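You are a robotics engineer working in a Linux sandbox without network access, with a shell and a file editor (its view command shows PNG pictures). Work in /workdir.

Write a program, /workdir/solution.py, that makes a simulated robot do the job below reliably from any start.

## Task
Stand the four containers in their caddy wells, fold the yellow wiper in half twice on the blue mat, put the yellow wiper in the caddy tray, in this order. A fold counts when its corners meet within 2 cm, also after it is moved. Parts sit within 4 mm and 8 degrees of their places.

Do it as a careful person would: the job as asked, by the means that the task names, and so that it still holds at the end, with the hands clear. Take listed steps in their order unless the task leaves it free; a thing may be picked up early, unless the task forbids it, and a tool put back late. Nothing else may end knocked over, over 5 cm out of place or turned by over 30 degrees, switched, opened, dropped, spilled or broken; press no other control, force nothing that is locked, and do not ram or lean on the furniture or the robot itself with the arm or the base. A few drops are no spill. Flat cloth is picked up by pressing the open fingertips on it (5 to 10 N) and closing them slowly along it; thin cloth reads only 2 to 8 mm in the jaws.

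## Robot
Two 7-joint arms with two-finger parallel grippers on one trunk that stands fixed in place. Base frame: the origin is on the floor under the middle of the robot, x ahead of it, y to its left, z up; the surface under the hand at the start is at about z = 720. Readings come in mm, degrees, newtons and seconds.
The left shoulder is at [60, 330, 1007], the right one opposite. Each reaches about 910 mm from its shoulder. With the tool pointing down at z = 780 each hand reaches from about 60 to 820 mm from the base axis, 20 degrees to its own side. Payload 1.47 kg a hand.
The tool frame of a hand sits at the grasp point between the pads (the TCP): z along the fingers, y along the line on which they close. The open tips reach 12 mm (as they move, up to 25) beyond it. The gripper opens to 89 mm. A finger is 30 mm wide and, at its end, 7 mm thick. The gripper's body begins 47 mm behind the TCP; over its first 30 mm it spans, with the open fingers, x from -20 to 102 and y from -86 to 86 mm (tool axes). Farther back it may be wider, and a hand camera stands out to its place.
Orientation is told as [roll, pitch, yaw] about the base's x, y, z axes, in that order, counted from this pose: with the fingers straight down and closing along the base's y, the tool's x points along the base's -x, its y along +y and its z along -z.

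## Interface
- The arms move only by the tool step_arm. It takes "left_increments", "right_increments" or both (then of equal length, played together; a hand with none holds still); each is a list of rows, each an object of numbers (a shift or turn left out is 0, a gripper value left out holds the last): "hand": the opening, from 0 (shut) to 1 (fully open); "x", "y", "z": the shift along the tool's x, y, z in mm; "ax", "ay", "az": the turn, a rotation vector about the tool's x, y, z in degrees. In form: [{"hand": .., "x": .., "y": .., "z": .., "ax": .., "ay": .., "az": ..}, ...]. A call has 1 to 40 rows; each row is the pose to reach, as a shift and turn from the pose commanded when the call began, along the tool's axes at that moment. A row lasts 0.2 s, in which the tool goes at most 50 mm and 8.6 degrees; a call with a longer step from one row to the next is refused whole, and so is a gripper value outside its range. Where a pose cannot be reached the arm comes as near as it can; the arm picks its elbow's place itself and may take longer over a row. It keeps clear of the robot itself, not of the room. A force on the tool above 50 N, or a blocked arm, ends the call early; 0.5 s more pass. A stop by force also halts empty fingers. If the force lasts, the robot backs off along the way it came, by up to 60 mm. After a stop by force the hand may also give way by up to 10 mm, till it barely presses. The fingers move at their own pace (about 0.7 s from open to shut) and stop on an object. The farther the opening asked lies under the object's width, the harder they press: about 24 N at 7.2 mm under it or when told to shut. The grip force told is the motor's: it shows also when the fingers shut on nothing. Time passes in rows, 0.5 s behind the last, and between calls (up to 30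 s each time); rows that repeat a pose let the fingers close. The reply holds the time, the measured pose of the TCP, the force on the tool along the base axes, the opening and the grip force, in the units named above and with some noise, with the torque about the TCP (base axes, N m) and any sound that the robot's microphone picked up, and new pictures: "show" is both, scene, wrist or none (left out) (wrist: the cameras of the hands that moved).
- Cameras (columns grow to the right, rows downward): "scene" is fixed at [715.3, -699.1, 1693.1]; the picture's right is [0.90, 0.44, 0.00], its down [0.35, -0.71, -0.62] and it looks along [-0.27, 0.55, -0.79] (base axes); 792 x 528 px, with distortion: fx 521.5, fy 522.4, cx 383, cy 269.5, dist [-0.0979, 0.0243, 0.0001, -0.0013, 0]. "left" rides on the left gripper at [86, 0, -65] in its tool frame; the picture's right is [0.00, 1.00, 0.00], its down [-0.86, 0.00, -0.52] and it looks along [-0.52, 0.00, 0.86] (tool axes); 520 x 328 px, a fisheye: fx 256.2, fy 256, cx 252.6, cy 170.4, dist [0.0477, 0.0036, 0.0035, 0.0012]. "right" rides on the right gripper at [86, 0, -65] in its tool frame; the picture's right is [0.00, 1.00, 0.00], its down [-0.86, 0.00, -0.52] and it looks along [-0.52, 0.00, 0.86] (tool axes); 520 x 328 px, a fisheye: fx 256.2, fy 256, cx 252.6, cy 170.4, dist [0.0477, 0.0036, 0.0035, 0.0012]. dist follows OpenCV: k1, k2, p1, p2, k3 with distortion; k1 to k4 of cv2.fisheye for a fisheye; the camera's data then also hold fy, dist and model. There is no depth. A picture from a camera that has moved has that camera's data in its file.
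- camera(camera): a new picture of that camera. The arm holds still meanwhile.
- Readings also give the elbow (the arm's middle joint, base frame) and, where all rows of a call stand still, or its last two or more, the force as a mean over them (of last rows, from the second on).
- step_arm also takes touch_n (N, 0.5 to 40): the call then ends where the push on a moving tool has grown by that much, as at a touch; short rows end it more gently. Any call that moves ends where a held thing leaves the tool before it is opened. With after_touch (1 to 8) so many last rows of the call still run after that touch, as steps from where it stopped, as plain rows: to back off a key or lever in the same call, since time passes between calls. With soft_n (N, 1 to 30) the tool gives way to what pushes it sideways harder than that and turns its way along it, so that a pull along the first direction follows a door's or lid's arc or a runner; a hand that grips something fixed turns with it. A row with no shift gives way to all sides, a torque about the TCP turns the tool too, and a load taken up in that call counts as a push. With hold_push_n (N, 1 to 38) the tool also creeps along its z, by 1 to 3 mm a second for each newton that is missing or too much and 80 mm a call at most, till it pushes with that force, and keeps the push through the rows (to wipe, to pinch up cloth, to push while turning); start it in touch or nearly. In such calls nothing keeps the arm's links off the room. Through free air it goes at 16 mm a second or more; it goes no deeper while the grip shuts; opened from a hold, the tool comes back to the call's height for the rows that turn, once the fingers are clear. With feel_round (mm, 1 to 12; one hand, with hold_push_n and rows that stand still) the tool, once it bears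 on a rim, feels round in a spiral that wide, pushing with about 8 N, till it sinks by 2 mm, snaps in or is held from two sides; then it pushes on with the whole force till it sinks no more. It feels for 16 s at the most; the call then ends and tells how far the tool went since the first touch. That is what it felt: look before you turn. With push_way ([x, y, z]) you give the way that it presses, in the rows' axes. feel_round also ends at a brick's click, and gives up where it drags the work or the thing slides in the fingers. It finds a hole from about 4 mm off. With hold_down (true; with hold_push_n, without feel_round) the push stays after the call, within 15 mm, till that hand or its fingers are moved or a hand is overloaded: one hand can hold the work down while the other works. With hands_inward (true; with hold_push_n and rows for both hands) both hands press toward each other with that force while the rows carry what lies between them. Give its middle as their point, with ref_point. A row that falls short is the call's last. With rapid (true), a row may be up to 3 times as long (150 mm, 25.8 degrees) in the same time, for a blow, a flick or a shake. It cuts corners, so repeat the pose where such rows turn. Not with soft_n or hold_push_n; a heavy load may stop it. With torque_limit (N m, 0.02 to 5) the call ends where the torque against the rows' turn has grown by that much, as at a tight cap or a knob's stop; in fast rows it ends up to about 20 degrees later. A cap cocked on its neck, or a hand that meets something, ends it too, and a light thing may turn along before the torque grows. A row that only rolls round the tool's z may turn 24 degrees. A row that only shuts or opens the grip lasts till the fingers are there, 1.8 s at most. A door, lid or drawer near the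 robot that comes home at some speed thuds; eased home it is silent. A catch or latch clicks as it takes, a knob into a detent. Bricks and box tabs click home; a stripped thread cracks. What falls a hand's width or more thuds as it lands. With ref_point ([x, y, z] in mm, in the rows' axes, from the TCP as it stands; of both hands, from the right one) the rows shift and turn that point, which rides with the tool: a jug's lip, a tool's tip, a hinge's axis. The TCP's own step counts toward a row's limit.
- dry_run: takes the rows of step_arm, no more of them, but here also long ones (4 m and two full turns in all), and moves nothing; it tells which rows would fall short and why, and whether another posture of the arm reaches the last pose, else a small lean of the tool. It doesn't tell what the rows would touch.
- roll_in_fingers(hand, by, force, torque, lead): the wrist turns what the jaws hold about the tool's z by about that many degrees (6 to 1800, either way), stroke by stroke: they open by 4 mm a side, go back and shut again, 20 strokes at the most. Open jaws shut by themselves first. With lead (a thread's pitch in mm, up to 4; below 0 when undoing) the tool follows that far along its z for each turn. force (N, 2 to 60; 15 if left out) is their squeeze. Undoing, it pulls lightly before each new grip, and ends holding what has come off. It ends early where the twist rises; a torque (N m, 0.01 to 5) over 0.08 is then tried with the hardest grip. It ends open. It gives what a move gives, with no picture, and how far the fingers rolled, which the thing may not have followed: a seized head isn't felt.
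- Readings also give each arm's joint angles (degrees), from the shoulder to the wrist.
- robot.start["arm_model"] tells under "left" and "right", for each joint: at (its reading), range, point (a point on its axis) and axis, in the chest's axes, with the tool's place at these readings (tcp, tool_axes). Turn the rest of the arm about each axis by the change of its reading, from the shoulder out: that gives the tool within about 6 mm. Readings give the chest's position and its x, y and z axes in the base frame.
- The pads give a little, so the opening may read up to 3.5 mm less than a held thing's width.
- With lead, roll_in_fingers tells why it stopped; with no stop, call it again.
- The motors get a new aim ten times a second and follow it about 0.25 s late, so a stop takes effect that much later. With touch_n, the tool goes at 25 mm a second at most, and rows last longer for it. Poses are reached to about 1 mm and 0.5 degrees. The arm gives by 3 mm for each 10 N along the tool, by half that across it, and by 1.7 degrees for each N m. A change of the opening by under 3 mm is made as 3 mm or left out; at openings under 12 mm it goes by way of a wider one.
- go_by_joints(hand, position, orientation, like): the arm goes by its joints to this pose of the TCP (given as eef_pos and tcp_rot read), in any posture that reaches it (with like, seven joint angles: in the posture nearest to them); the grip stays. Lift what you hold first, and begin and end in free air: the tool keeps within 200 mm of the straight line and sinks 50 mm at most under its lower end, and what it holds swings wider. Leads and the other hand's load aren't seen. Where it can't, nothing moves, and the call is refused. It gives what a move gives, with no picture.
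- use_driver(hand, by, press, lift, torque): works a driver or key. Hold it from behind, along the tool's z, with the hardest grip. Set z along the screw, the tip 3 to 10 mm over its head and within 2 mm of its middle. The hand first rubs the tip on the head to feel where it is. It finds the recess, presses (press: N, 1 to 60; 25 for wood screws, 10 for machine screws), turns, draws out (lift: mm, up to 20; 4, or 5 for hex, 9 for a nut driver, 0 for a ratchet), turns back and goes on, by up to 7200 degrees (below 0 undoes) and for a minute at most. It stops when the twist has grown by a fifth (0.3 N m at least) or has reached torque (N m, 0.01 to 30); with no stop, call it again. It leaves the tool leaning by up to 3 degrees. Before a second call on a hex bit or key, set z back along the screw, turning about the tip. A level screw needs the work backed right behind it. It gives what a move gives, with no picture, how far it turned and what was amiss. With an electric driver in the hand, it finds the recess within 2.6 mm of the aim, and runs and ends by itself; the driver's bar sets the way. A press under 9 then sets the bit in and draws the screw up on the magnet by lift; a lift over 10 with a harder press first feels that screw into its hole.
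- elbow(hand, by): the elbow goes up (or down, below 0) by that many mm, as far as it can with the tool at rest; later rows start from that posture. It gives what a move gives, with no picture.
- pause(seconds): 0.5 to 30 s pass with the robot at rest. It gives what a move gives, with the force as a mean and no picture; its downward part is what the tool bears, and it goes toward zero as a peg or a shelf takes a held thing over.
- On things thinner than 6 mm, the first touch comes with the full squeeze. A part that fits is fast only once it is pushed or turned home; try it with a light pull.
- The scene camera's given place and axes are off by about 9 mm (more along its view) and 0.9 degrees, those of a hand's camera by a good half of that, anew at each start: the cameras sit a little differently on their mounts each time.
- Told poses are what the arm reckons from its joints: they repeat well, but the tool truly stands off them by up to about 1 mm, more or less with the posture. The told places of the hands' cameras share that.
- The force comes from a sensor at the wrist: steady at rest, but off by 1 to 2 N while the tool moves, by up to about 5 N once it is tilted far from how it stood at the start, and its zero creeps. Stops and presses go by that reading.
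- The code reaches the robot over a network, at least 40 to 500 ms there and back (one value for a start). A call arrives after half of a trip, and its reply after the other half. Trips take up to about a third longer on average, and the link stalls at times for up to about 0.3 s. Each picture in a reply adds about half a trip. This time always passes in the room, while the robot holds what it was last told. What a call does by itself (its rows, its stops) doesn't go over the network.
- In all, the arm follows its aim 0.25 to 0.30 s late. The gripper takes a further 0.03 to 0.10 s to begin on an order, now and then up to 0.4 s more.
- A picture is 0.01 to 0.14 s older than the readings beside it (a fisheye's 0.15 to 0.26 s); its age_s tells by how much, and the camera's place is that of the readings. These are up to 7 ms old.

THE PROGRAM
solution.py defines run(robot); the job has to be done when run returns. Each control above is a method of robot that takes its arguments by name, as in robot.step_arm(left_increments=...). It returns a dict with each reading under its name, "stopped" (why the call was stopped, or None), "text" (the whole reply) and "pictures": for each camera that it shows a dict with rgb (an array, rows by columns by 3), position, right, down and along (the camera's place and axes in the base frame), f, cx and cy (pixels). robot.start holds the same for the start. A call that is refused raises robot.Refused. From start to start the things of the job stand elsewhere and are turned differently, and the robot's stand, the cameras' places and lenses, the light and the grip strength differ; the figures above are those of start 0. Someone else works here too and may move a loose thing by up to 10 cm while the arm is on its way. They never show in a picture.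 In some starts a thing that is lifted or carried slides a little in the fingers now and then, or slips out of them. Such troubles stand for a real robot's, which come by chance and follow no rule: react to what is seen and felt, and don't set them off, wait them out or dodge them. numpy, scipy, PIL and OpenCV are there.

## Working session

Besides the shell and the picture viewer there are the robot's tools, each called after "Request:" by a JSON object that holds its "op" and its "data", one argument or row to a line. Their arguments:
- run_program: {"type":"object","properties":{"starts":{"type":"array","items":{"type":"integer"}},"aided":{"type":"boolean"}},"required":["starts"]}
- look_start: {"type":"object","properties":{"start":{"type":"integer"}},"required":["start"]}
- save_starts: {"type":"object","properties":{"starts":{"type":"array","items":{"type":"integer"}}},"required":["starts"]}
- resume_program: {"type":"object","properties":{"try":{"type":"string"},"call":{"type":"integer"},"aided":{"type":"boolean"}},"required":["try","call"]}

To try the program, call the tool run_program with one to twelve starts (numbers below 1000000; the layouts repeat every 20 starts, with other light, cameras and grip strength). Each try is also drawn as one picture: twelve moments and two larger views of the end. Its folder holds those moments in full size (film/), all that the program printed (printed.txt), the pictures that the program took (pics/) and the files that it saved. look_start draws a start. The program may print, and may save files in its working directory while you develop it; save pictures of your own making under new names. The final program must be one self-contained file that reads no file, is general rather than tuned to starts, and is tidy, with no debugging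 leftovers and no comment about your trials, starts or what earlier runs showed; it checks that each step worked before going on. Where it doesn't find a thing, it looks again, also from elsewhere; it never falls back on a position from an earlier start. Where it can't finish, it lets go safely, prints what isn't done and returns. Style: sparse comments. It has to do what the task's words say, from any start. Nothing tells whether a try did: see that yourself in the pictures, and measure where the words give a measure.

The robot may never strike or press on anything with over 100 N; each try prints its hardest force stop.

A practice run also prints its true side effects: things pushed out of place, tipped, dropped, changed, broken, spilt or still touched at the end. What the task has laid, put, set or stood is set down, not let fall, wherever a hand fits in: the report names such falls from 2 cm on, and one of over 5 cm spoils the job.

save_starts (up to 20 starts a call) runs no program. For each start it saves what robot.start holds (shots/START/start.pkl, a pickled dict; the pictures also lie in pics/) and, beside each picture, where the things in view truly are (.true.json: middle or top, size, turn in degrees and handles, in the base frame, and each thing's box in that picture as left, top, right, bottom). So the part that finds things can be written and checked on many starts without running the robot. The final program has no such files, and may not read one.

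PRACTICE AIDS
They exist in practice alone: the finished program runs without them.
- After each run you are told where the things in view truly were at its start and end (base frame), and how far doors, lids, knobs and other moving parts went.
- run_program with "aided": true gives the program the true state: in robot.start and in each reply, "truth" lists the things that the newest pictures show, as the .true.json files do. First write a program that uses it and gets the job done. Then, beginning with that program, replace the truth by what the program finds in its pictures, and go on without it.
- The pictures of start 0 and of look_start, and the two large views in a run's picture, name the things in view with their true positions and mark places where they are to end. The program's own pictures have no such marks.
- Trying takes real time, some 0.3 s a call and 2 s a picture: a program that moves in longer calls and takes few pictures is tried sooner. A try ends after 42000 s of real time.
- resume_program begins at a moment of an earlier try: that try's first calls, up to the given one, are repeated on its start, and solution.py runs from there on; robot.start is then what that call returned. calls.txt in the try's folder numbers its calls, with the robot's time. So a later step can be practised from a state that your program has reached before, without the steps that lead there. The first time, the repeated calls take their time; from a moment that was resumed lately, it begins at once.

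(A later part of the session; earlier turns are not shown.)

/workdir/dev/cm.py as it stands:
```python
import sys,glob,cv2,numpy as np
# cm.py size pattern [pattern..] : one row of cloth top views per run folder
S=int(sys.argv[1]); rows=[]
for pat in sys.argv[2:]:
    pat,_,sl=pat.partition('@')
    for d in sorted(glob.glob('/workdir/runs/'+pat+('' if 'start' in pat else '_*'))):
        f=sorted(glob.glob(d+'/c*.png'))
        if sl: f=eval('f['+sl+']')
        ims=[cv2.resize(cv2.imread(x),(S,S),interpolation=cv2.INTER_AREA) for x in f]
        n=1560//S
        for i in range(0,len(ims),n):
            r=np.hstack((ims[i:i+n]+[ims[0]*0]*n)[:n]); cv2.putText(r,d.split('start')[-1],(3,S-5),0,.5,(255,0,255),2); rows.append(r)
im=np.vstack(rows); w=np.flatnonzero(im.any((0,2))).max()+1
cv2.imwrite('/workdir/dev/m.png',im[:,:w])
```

Request:
{"op": "run_program", "data": {
  "starts": [0,1,2,3,5,6,7,8,9,10,11,13],
  "aided": true
}}

```text
start 0: the program ran to its end; ended at 868 s after 443 calls; force stops 0; side effects: none; picture: runs/044_start0/film.png
truly, at the start (base frame, mm): rinse bottle middle [641.0, 405.0, 790.0], turned -30.0 degrees; swab canister middle [596.0, 254.0, 773.0], turned 19.0 degrees; duster can middle [476.0, 356.0, 782.0], turned 165.0 degrees; lens fluid vial middle [564.0, 187.0, 764.0], turned -22.0 degrees; yellow wiper middle [467.0, 45.0, 735.0], its own corners [[489.0, 86.0, 721.0], [565.0, 67.0, 740.0], [402.0, -49.0, 721.0], [407.0, 104.0, 721.0]], 30% lying open; blue mat top [480.0, 20.0, 720.0], turned -90.0 degrees; caddy tray top [420.0, -290.0, 724.0], turned -90.0 degrees; wipe-down caddy middle [456.0, -290.0, 737.0], turned -90.0 degrees; laser line leaflet middle [791.0, 0.0, 853.0], turned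 90.0 degrees
truly, at the end (base frame, mm): rinse bottle middle [560.0, -209.0, 794.0], turned -49.0 degrees; swab canister middle [561.0, -386.0, 777.0], turned 109.0 degrees; duster can middle [559.0, -327.0, 786.0], turned 167.0 degrees; lens fluid vial middle [560.0, -272.0, 768.0], turned -33.0 degrees; yellow wiper middle [394.0, 38.0, 725.0], its own corners [[554.0, 129.0, 721.0], [444.0, -105.0, 743.0], [418.0, -47.0, 721.0], [295.0, 194.0, 721.0]], 69% lying open; blue mat top [480.0, 20.0, 720.0], turned -90.0 degrees; caddy tray top [420.0, -291.0, 724.0], turned -90.0 degrees; wipe-down caddy middle [456.0, -291.0, 737.0], turned -90.0 degrees

start 1: the program ran to its end; ended at 768 s after 348 calls; force stops 0; side effects: none; picture: runs/044_start1/film.png
truly, at the start (base frame, mm): rinse bottle middle [343.0, 126.0, 790.0], turned -60.0 degrees; swab canister middle [566.0, 89.0, 773.0], turned -132.0 degrees; duster can middle [453.0, 232.0, 782.0], turned -147.0 degrees; lens fluid vial middle [318.0, 339.0, 764.0], turned -117.0 degrees; yellow wiper middle [400.0, -111.0, 734.0], its own corners [[453.0, -55.0, 721.0], [497.0, -142.0, 741.0], [294.0, -183.0, 721.0], [370.0, -31.0, 721.0]], 31% lying open; blue mat top [430.0, -80.0, 720.0], turned -90.0 degrees; caddy tray top [370.0, -390.0, 724.0], turned -90.0 degrees; wipe-down caddy middle [406.0, -390.0, 737.0], turned -90.0 degrees; laser line leaflet middle [741.0, -100.0, 853.0], turned 90.0 degrees
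truly, at the end (base frame, mm): rinse bottle middle [509.0, -308.0, 794.0], turned -61.0 degrees; swab canister middle [511.0, -487.0, 777.0], turned -132.0 degrees; duster can middle [509.0, -427.0, 786.0], turned -147.0 degrees; lens fluid vial middle [510.0, -370.0, 768.0], turned -107.0 degrees; yellow wiper middle [383.0, -10.0, 724.0], its own corners [[318.0, 144.0, 726.0], [520.0, 130.0, 721.0], [514.0, -164.0, 723.0], [311.0, -139.0, 723.0]], 80% lying open; blue mat top [430.0, -80.0, 720.0], turned -90.0 degrees; caddy tray top [370.0, -390.0, 724.0], turned -90.0 degrees; wipe-down caddy middle [406.0, -390.0, 737.0], turned -90.0 degrees

start 2: the program ran to its end; ended at 1080 s after 464 calls; force stops 0; side effects: none; picture: runs/044_start2/film.png
truly, at the start (base frame, mm): rinse bottle middle [534.0, 233.0, 790.0], turned 167.0 degrees; swab canister middle [510.0, 351.0, 773.0], turned 172.0 degrees; duster can middle [476.0, 4.0, 782.0], turned 101.0 degrees; lens fluid vial middle [697.0, 252.0, 764.0], turned -51.0 degrees; yellow wiper middle [505.0, -146.0, 736.0], its own corners [[585.0, -83.0, 721.0], [602.0, -179.0, 734.0], [393.0, -183.0, 721.0], [498.0, -63.0, 721.0]], 31% lying open; blue mat top [530.0, -130.0, 720.0], turned -90.0 degrees; caddy tray top [470.0, -440.0, 724.0], turned -90.0 degrees; wipe-down caddy middle [506.0, -440.0, 737.0], turned -90.0 degrees; laser line leaflet middle [841.0, -150.0, 853.0], turned 90.0 degrees
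truly, at the end (base frame, mm): rinse bottle middle [610.0, -359.0, 794.0], turned 168.0 degrees; swab canister middle [611.0, -537.0, 777.0], turned 152.0 degrees; duster can middle [610.0, -478.0, 786.0], turned 102.0 degrees; lens fluid vial middle [611.0, -422.0, 768.0], turned -51.0 degrees; yellow wiper middle [545.0, 201.0, 731.0], its own corners [[547.0, 255.0, 738.0], [530.0, 234.0, 723.0], [612.0, 56.0, 723.0], [445.0, 147.0, 726.0]], 37% lying open; blue mat top [530.0, -130.0, 720.0], turned -90.0 degrees; caddy tray top [470.0, -441.0, 724.0], turned -90.0 degrees; wipe-down caddy middle [506.0, -441.0, 737.0], turned -90.0 degrees

start 3: the program ran to its end; ended at 817 s after 437 calls; force stops 0; side effects: none; picture: runs/044_start3/film.png
truly, at the start (base frame, mm): rinse bottle middle [569.0, 283.0, 790.0], turned 109.0 degrees; swab canister middle [333.0, 131.0, 773.0], turned -21.0 degrees; duster can middle [370.0, 259.0, 782.0], turned 65.0 degrees; lens fluid vial middle [484.0, 249.0, 764.0], turned -131.0 degrees; yellow wiper middle [445.0, -79.0, 733.0], its own corners [[469.0, -35.0, 721.0], [539.0, -48.0, 736.0], [379.0, -173.0, 722.0], [384.0, -20.0, 721.0]], 29% lying open; blue mat top [480.0, -80.0, 720.0], turned -90.0 degrees; caddy tray top [420.0, -390.0, 724.0], turned -90.0 degrees; wipe-down caddy middle [456.0, -390.0, 737.0], turned -90.0 degrees; laser line leaflet middle [791.0, -100.0, 853.0], turned 90.0 degrees
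truly, at the end (base frame, mm): rinse bottle middle [560.0, -307.0, 794.0], turned 113.0 degrees; swab canister middle [559.0, -486.0, 777.0], turned -46.0 degrees; duster can middle [560.0, -425.0, 786.0], turned 64.0 degrees; lens fluid vial middle [559.0, -371.0, 768.0], turned -97.0 degrees; yellow wiper middle [472.0, 171.0, 726.0], its own corners [[489.0, 145.0, 722.0], [505.0, 10.0, 731.0], [469.0, 52.0, 731.0], [486.0, 244.0, 747.0]], 45% lying open; blue mat top [480.0, -80.0, 720.0], turned -90.0 degrees; caddy tray top [420.0, -390.0, 724.0], turned -90.0 degrees; wipe-down caddy middle [456.0, -390.0, 737.0], turned -90.0 degrees

start 5: the program ran to its end; ended at 896 s after 441 calls; force stops 0; side effects: none; picture: runs/044_start5/film.png
truly, at the start (base frame, mm): rinse bottle middle [411.0, 227.0, 790.0], turned -65.0 degrees; swab canister middle [332.0, 317.0, 773.0], turned 1.0 degrees; duster can middle [348.0, 412.0, 782.0], turned 9.0 degrees; lens fluid vial middle [419.0, 354.0, 764.0], turned 172.0 degrees; yellow wiper middle [429.0, -39.0, 734.0], its own corners [[459.0, 0.0, 721.0], [528.0, -42.0, 733.0], [341.0, -135.0, 721.0], [395.0, 35.0, 721.0]], 30% lying open; blue mat top [480.0, -30.0, 720.0], turned -90.0 degrees; caddy tray top [420.0, -340.0, 724.0], turned -90.0 degrees; wipe-down caddy middle [456.0, -340.0, 737.0], turned -90.0 degrees
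truly, at the end (base frame, mm): rinse bottle middle [561.0, -258.0, 794.0], turned -65.0 degrees; swab canister middle [559.0, -436.0, 777.0], turned 9.0 degrees; duster can middle [560.0, -376.0, 786.0], turned 20.0 degrees; lens fluid vial middle [560.0, -321.0, 768.0], turned -179.0 degrees; yellow wiper middle [439.0, 221.0, 734.0], its own corners [[374.0, 61.0, 738.0], [404.0, 311.0, 742.0], [522.0, 205.0, 721.0], [453.0, 235.0, 772.0]], 24% lying open; blue mat top [480.0, -30.0, 720.0], turned -90.0 degrees; caddy tray top [420.0, -340.0, 724.0], turned -90.0 degrees; wipe-down caddy middle [456.0, -340.0, 737.0], turned -90.0 degrees

start 6: the program ran to its end; ended at 625 s after 311 calls; force stops 0; side effects: none; picture: runs/044_start6/film.png
truly, at the start (base frame, mm): rinse bottle middle [402.0, 107.0, 790.0], turned -30.0 degrees; swab canister middle [481.0, 242.0, 773.0], turned 169.0 degrees; duster can middle [234.0, 170.0, 782.0], turned 155.0 degrees; lens fluid vial middle [296.0, 182.0, 764.0], turned -133.0 degrees; yellow wiper middle [373.0, -86.0, 734.0], its own corners [[412.0, -49.0, 721.0], [462.0, -110.0, 733.0], [278.0, -150.0, 721.0], [330.0, -8.0, 721.0]], 30% lying open; blue mat top [430.0, -80.0, 720.0], turned -90.0 degrees; caddy tray top [370.0, -390.0, 724.0], turned -90.0 degrees; wipe-down caddy middle [406.0, -390.0, 737.0], turned -90.0 degrees; laser line leaflet middle [741.0, -100.0, 853.0], turned 90.0 degrees
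truly, at the end (base frame, mm): rinse bottle middle [511.0, -307.0, 794.0], turned -30.0 degrees; swab canister middle [510.0, -487.0, 777.0], turned 169.0 degrees; duster can middle [510.0, -427.0, 786.0], turned 155.0 degrees; lens fluid vial middle [510.0, -371.0, 768.0], turned -63.0 degrees; yellow wiper middle [405.0, 0.0, 722.0], its own corners [[256.0, 143.0, 724.0], [265.0, -151.0, 722.0], [533.0, -149.0, 721.0], [553.0, 147.0, 721.0]], 97% lying open; blue mat top [430.0, -80.0, 720.0], turned -90.0 degrees; caddy tray top [370.0, -390.0, 724.0], turned -90.0 degrees; wipe-down caddy middle [406.0, -390.0, 737.0], turned -90.0 degrees

start 7: the program ran to its end; ended at 820 s after 458 calls; force stops 0; side effects: none; picture: runs/044_start7/film.png
truly, at the start (base frame, mm): rinse bottle middle [607.0, 231.0, 790.0], turned -11.0 degrees; swab canister middle [372.0, 426.0, 773.0], turned -63.0 degrees; duster can middle [385.0, 156.0, 782.0], turned -163.0 degrees; lens fluid vial middle [570.0, 149.0, 764.0], turned 13.0 degrees; yellow wiper middle [453.0, -56.0, 735.0], its own corners [[494.0, -26.0, 721.0], [547.0, -91.0, 743.0], [344.0, -120.0, 721.0], [435.0, 29.0, 721.0]], 31% lying open; blue mat top [480.0, -30.0, 720.0], turned -90.0 degrees; caddy tray top [420.0, -340.0, 724.0], turned -90.0 degrees; wipe-down caddy middle [456.0, -340.0, 737.0], turned -90.0 degrees
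truly, at the end (base frame, mm): rinse bottle middle [596.0, 207.0, 790.0], turned 1.0 degrees; swab canister middle [560.0, -437.0, 777.0], turned -62.0 degrees; duster can middle [560.0, -377.0, 786.0], turned -163.0 degrees; lens fluid vial middle [627.0, 167.0, 731.0], turned -97.0 degrees; yellow wiper middle [455.0, 12.0, 734.0], its own corners [[538.0, -45.0, 721.0], [479.0, 72.0, 742.0], [431.0, 105.0, 724.0], [518.0, 55.0, 721.0]], 30% lying open; blue mat top [480.0, -30.0, 720.0], turned -90.0 degrees; caddy tray top [420.0, -340.0, 724.0], turned -90.0 degrees; wipe-down caddy middle [456.0, -340.0, 737.0], turned -90.0 degrees

start 8: the program ran to its end; ended at 836 s after 430 calls; force stops 0; side effects: none; picture: runs/044_start8/film.png
truly, at the start (base frame, mm): rinse bottle middle [385.0, 395.0, 790.0], turned 132.0 degrees; swab canister middle [558.0, 196.0, 773.0], turned -23.0 degrees; duster can middle [613.0, 354.0, 782.0], turned -7.0 degrees; lens fluid vial middle [450.0, 501.0, 764.0], turned -173.0 degrees; yellow wiper middle [450.0, 49.0, 735.0], its own corners [[500.0, 98.0, 721.0], [548.0, 21.0, 739.0], [340.0, -13.0, 721.0], [441.0, 128.0, 721.0]], 30% lying open; blue mat top [430.0, 20.0, 720.0], turned -90.0 degrees; caddy tray top [370.0, -290.0, 724.0], turned -90.0 degrees; laser line leaflet middle [741.0, 0.0, 853.0], turned 90.0 degrees; wipe-down caddy middle [406.0, -290.0, 737.0], turned -90.0 degrees
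truly, at the end (base frame, mm): rinse bottle middle [510.0, -208.0, 794.0], turned 132.0 degrees; swab canister middle [509.0, -385.0, 777.0], turned -25.0 degrees; duster can middle [613.0, 354.0, 782.0], turned -7.0 degrees; lens fluid vial middle [509.0, -270.0, 768.0], turned -170.0 degrees; yellow wiper middle [449.0, 64.0, 733.0], its own corners [[424.0, 243.0, 721.0], [406.0, 89.0, 721.0], [424.0, -80.0, 725.0], [425.0, 55.0, 721.0]], 37% lying open; blue mat top [430.0, 20.0, 720.0], turned -90.0 degrees; caddy tray top [370.0, -289.0, 724.0], turned -90.0 degrees; wipe-down caddy middle [406.0, -289.0, 737.0], turned -90.0 degrees

start 9: the program ran to its end; ended at 780 s after 429 calls; force stops 0; side effects: none; picture: runs/044_start9/film.png
truly, at the start (base frame, mm): rinse bottle middle [328.0, 243.0, 790.0], turned 29.0 degrees; swab canister middle [602.0, 323.0, 773.0], turned 162.0 degrees; duster can middle [406.0, 232.0, 782.0], turned -95.0 degrees; lens fluid vial middle [314.0, 409.0, 764.0], turned 160.0 degrees; yellow wiper middle [424.0, 18.0, 734.0], its own corners [[455.0, 95.0, 721.0], [523.0, 17.0, 737.0], [347.0, -81.0, 721.0], [370.0, 85.0, 721.0]], 31% lying open; blue mat top [480.0, 20.0, 720.0], turned -90.0 degrees; caddy tray top [420.0, -290.0, 724.0], turned -90.0 degrees; wipe-down caddy middle [456.0, -290.0, 737.0], turned -90.0 degrees; laser line leaflet middle [791.0, 0.0, 853.0], turned 90.0 degrees
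truly, at the end (base frame, mm): rinse bottle middle [559.0, -209.0, 794.0], turned 28.0 degrees; swab canister middle [560.0, -387.0, 777.0], turned 162.0 degrees; duster can middle [685.0, 89.0, 743.0], turned -121.0 degrees; lens fluid vial middle [314.0, 408.0, 764.0], turned 162.0 degrees; yellow wiper middle [458.0, 52.0, 722.0], its own corners [[603.0, -99.0, 721.0], [312.0, -94.0, 721.0], [314.0, 202.0, 721.0], [606.0, 200.0, 722.0]], 100% lying open; blue mat top [480.0, 20.0, 720.0], turned -90.0 degrees; caddy tray top [420.0, -290.0, 724.0], turned -90.0 degrees; wipe-down caddy middle [456.0, -290.0, 737.0], turned -90.0 degrees

start 10: the program ran to its end; ended at 768 s after 391 calls; force stops 0; side effects: none; picture: runs/044_start10/film.png
truly, at the start (base frame, mm): rinse bottle middle [489.0, 323.0, 790.0], turned 167.0 degrees; swab canister middle [549.0, 109.0, 773.0], turned 19.0 degrees; duster can middle [368.0, 360.0, 782.0], turned -30.0 degrees; lens fluid vial middle [503.0, 161.0, 764.0], turned -130.0 degrees; yellow wiper middle [430.0, -32.0, 737.0], its own corners [[449.0, 29.0, 721.0], [531.0, -13.0, 735.0], [369.0, -139.0, 721.0], [372.0, 30.0, 721.0]], 30% lying open; blue mat top [480.0, -30.0, 720.0], turned -90.0 degrees; caddy tray top [420.0, -340.0, 724.0], turned -90.0 degrees; wipe-down caddy middle [456.0, -340.0, 737.0], turned -90.0 degrees; laser line leaflet middle [791.0, -50.0, 853.0], turned 90.0 degrees
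truly, at the end (base frame, mm): rinse bottle middle [560.0, -258.0, 794.0], turned 168.0 degrees; swab canister middle [560.0, -437.0, 777.0], turned 20.0 degrees; duster can middle [560.0, -377.0, 786.0], turned -30.0 degrees; lens fluid vial middle [560.0, -321.0, 768.0], turned -140.0 degrees; yellow wiper middle [476.0, 118.0, 730.0], its own corners [[508.0, 314.0, 721.0], [470.0, 66.0, 721.0], [516.0, -47.0, 721.0], [436.0, 117.0, 721.0]], 43% lying open; blue mat top [480.0, -30.0, 720.0], turned -90.0 degrees; caddy tray top [420.0, -340.0, 724.0], turned -90.0 degrees; wipe-down caddy middle [456.0, -340.0, 737.0], turned -90.0 degrees

start 11: the program ran to its end; ended at 637 s after 342 calls; force stops 0; side effects: none; picture: runs/044_start11/film.png
truly, at the start (base frame, mm): rinse bottle middle [325.0, 71.0, 790.0], turned 104.0 degrees; swab canister middle [535.0, 246.0, 773.0], turned 48.0 degrees; duster can middle [408.0, 229.0, 782.0], turned 72.0 degrees; lens fluid vial middle [556.0, 65.0, 764.0], turned -154.0 degrees; yellow wiper middle [420.0, -60.0, 735.0], its own corners [[440.0, -10.0, 721.0], [520.0, -27.0, 735.0], [356.0, -165.0, 721.0], [357.0, 6.0, 721.0]], 31% lying open; blue mat top [430.0, -80.0, 720.0], turned -90.0 degrees; caddy tray top [370.0, -390.0, 724.0], turned -90.0 degrees; laser line leaflet middle [741.0, -100.0, 853.0], turned 90.0 degrees; wipe-down caddy middle [406.0, -390.0, 737.0], turned -90.0 degrees; slide mount middle [891.0, -380.0, 756.0], turned 180.0 degrees; cradle mount middle [953.0, -380.0, 758.0], turned 90.0 degrees
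truly, at the end (base frame, mm): rinse bottle middle [509.0, -308.0, 794.0], turned 103.0 degrees; swab canister middle [511.0, -486.0, 777.0], turned 47.0 degrees; duster can middle [510.0, -426.0, 786.0], turned 72.0 degrees; lens fluid vial middle [509.0, -371.0, 768.0], turned -150.0 degrees; yellow wiper middle [407.0, -4.0, 722.0], its own corners [[545.0, 148.0, 724.0], [264.0, 137.0, 722.0], [280.0, -150.0, 739.0], [542.0, -134.0, 721.0]], 97% lying open; blue mat top [430.0, -80.0, 720.0], turned -90.0 degrees; caddy tray top [370.0, -390.0, 724.0], turned -90.0 degrees; wipe-down caddy middle [406.0, -390.0, 737.0], turned -90.0 degrees

start 13: the program ran to its end; ended at 861 s after 447 calls; force stops 0; side effects: none; picture: runs/044_start13/film.png
truly, at the start (base frame, mm): rinse bottle middle [541.0, 324.0, 790.0], turned 76.0 degrees; swab canister middle [665.0, 438.0, 773.0], turned 163.0 degrees; duster can middle [573.0, 107.0, 782.0], turned 47.0 degrees; lens fluid vial middle [525.0, 190.0, 764.0], turned 122.0 degrees; yellow wiper middle [642.0, -35.0, 736.0], its own corners [[656.0, 39.0, 721.0], [734.0, -16.0, 743.0], [582.0, -142.0, 721.0], [589.0, 25.0, 721.0]], 29% lying open; blue mat top [630.0, -30.0, 720.0], turned -90.0 degrees; caddy tray top [570.0, -340.0, 724.0], turned -90.0 degrees; wipe-down caddy middle [606.0, -340.0, 737.0], turned -90.0 degrees
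truly, at the end (base frame, mm): rinse bottle middle [710.0, -258.0, 794.0], turned 76.0 degrees; swab canister middle [709.0, -437.0, 777.0], turned 171.0 degrees; duster can middle [710.0, -377.0, 786.0], turned 50.0 degrees; lens fluid vial middle [710.0, -322.0, 768.0], turned 131.0 degrees; yellow wiper middle [545.0, 133.0, 729.0], its own corners [[458.0, 49.0, 725.0], [596.0, -2.0, 736.0], [493.0, 91.0, 723.0], [527.0, 310.0, 721.0]], 42% lying open; blue mat top [630.0, -30.0, 720.0], turned -90.0 degrees; caddy tray top [569.0, -340.0, 724.0], turned -90.0 degrees; wipe-down caddy middle [605.0, -341.0, 737.0], turned -90.0 degrees
```

```bash
cd /workdir; ls runs | tail -13; for d in runs/044_start*; do echo "== $d"; grep -E "CLOTH|FLAT|TROUBLE" $d/log.txt | cut -c1-110 | uniq -c | head -14; grep "  area" $d/log.txt | awk '{printf "%s ", $2}'; echo; done
```

```text
043_start4
044_start0
044_start1
044_start10
044_start11
044_start13
044_start2
044_start3
044_start5
044_start6
044_start7
044_start8
044_start9
== runs/044_start0
      1 CLOTH 4 261.00 480.46 [ 420.7 -290.3    0. ]
0.29 0.39 0.32 0.50 0.44 0.30 0.36 0.47 0.66 
== runs/044_start1
      1 CLOTH 4 192.40 429.28 [ 370.4 -390.     0.1]
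0.29 0.29 0.58 0.50 0.47 0.80 0.91 0.94 0.94 
== runs/044_start10
      1 CLOTH 4 190.10 479.58 [ 420.5 -340.     0.1]
0.29 0.93 0.95 0.91 0.91 0.76 0.38 0.43 0.29 
== runs/044_start11
      1 CLOTH 4 166.40 429.01 [ 369.7 -389.8   -0.1]
0.30 0.40 0.45 0.78 0.86 0.86 0.75 0.77 0.83 
== runs/044_start13
      1 CLOTH 4 214.70 629.82 [ 569.4 -339.7   -0.2]
      1 TROUBLE the fingers gathered no cloth [array([534.9, 291.5, 791.1, 229.9,   0.3,  -0.1]), array([557.4, 104.4,
      1 TROUBLE a move ended early (out of reach) [array([534.2, 290.4, 790.5, 230. ,   0.2,  -0.1]), array([ 483.4,  
0.28 0.32 0.20 0.32 0.29 0.22 0.41 0.37 0.30 
== runs/044_start2
      1 CLOTH 4 298.50 528.97 [ 470.6 -440.6    0.1]
      1 TROUBLE a move ended early (out of reach) [array([517.9, 290.5, 790.4, 270.1,   0. ,  -0.2]), array([ 451.1,  
      1 TROUBLE a move ended early (out of reach) [array([519.7, 290. , 790.9, 229.8,  -0.5,   0.2]), array([442.8, 12
0.30 0.35 0.37 0.48 0.40 0.39 0.29 0.25 0.39 
== runs/044_start3
      1 TROUBLE a move ended early (stopped in row 6 (right hand): the held thing left the tool; the comma [ 378.5  54
      1 CLOTH 4 225.00 479.69 [ 417.1 -389.     0.1]
      1 FLAT 6
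      1 TROUBLE a move ended early (out of reach) [array([399.9, 426.2, 979.4, 269.8,   0.2,   0.1]), array([ 377.1, -
0.28 0.49 0.54 0.96 0.95 0.82 0.26 0.33 
== runs/044_start5
      1 CLOTH 4 242.20 479.87 [ 420.6 -338.7   -0. ]
      1 TROUBLE the fingers gathered no cloth [array([471.5, 289.6, 789.5, 230. ,   0.5,   0. ]), array([430.9,  75.2,
0.29 0.34 0.37 0.37 0.42 0.32 0.52 0.34 0.27 
== runs/044_start6
      1 CLOTH 4 179.90 430.00 [ 369.8 -390.1    0.1]
0.28 0.84 0.96 0.91 0.96 0.94 0.96 0.95 0.87 
== runs/044_start7
      1 TROUBLE the lens fluid vial is not where it was seen [570.  149.6 899.4  89.9  -0.2   0.2] [ 380.2 -480.  1020
      1 TROUBLE the lens fluid vial is not where it was seen [571.1 149.9 899.2  90.2   0.1   0.2] [ 380.2 -480.  1020
      1 TROUBLE the lens fluid vial is not where it was seen [571.2 149.4 899.2  90.1  -0.3   0. ] [ 380.1 -480.1 1020
      1 TROUBLE the lens fluid vial is not where it was seen [571.1 149.4 899.1  90.1   0.    0.3] [ 380.2 -480.  1020
      1 TROUBLE the lens fluid vial is not where it was seen [570.9 149.6 900.2  90.    0.    0. ] [ 380.3 -480.  1020
      1 TROUBLE the lens fluid vial is not where it was seen [570.8 148.7 900.9  89.9   0.    0. ] [ 380.2 -480.1 1020
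      1 TROUBLE the swab canister slipped [ 380.1  550.3 1019.8  180.1    0.     0. ] [342.4 288.1 970.1 270.2  -0.1  
      1 TROUBLE a move ended early (stopped in row 2 (left hand): the held thing left the tool; the comman [581.4 182.
      1 TROUBLE the hand met something over the rinse bottle [585.8 184.6 825.4 179.8   0.1  -0.2] [ 380.3 -480.8 1019
      1 TROUBLE the hand met something over the rinse bottle [586.1 184.3 825.  180.1   0.    0.3] [ 380.3 -480.8 1019
      1 TROUBLE the hand met something over the rinse bottle [585.9 183.8 825.1 179.9   0.5   0.3] [ 380.4 -480.8 1019
      1 TROUBLE the hand met something over the rinse bottle [585.6 184.5 825.2 180.2   0.3   0. ] [ 380.4 -480.8 1019
      1 TROUBLE the hand met something over the rinse bottle [585.2 184.2 824.8 179.9  -0.1   0.5] [ 380.3 -480.8 1019
      1 CLOTH 2 287.60 479.69 [ 420.5 -338.7   -0. ]
0.30 0.85 0.92 0.97 0.96 0.87 0.95 0.24 
== runs/044_start8
      1 TROUBLE the duster can is not where it was seen [613.2 352.8 899.7 319.9  -0.1   0.2] [ 379.8 -478.7 1020.7  1
      1 TROUBLE the duster can is not where it was seen [614.1 352.3 900.8 320.2   0.2   0.2] [ 379.9 -478.6 1020.8  1
      1 TROUBLE the duster can is not where it was seen [613.9 351.5 901.7 320.1  -0.1   0.4] [ 379.9 -478.7 1020.7  1
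      1 TROUBLE the duster can is not where it was seen [615.2 352.2 898.  320.    0.2  -0.1] [ 379.9 -478.6 1020.8  1
      1 TROUBLE the duster can is not where it was seen [615.1 356.6 898.7 320.1   0.   -0.3] [ 379.9 -478.6 1020.7  1
      1 TROUBLE the duster can is not where it was seen [614.3 353.8 901.7 320.2   0.2   0.3] [ 379.8 -478.6 1020.8  1
      1 CLOTH 3 282.50 429.71 [ 367.8 -291.1    0.1]
      1 FLAT 6
      1 TROUBLE a move ended early (out of reach) [array([400.6, 479.6, 980.4, 225.1,  -0.1,   0.1]), array([ 349.8, -
      1 TROUBLE a move ended early (out of reach) [array([ 422.5,  -77.2, 1100.6,  254.5,   -0.2,    0.1]), array([ 39
0.28 0.61 0.89 0.96 0.93 0.95 0.26 0.37 
== runs/044_start9
      1 TROUBLE the lens fluid vial slipped [314.1 407.7 961.5 179.8   0.    0. ] [ 380.9 -480.4 1019.7  180.2    0.  
      1 TROUBLE the lens fluid vial cannot be taken where it lies [439.3 300.  970.  180.1  18.9   0.1] [ 380.9 -480.4
      1 TROUBLE the lens fluid vial cannot be taken where it lies [439.4 299.8 970.1 180.1  18.9   0.1] [ 381.  -480.3
      1 TROUBLE the lens fluid vial cannot be taken where it lies [439.5 300.8 970.1 180.1  18.9   0.1] [ 380.9 -480.4
      2 TROUBLE the lens fluid vial cannot be taken where it lies [439.2 299.8 971.1 180.1  18.9   0.1] [ 380.9 -480.4
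      1 TROUBLE a move ended early (stopped in row 8 (right hand): the held thing left the tool; the comma [ 380.3  55
      1 TROUBLE the duster can cannot be taken where it lies [604.8 117.  899.8 178.2  -0.3   0.2] [ 380.4 -479.5 1020
      1 TROUBLE the duster can cannot be taken where it lies [604.2 117.1 899.8 178.2   0.4  -0.2] [ 380.4 -479.6 1020
      1 TROUBLE the duster can cannot be taken where it lies [608.6 123.7 899.8  91.   -0.1  -0.2] [ 380.5 -479.6 1020
      1 TROUBLE the duster can cannot be taken where it lies [609.  122.6 900.1  90.   -0.3   0. ] [ 380.5 -479.6 1020
      1 TROUBLE a move ended early (out of reach) [604.3  79.9 926.  100.  -39.9  -0.1] [ 380.4 -479.6 1020.6  180.   
      1 CLOTH 2 287.00 479.49 [ 420.  -290.2   -0. ]
0.30 0.46 0.64 0.73 0.75 0.62 0.95 0.95 0.80 
```

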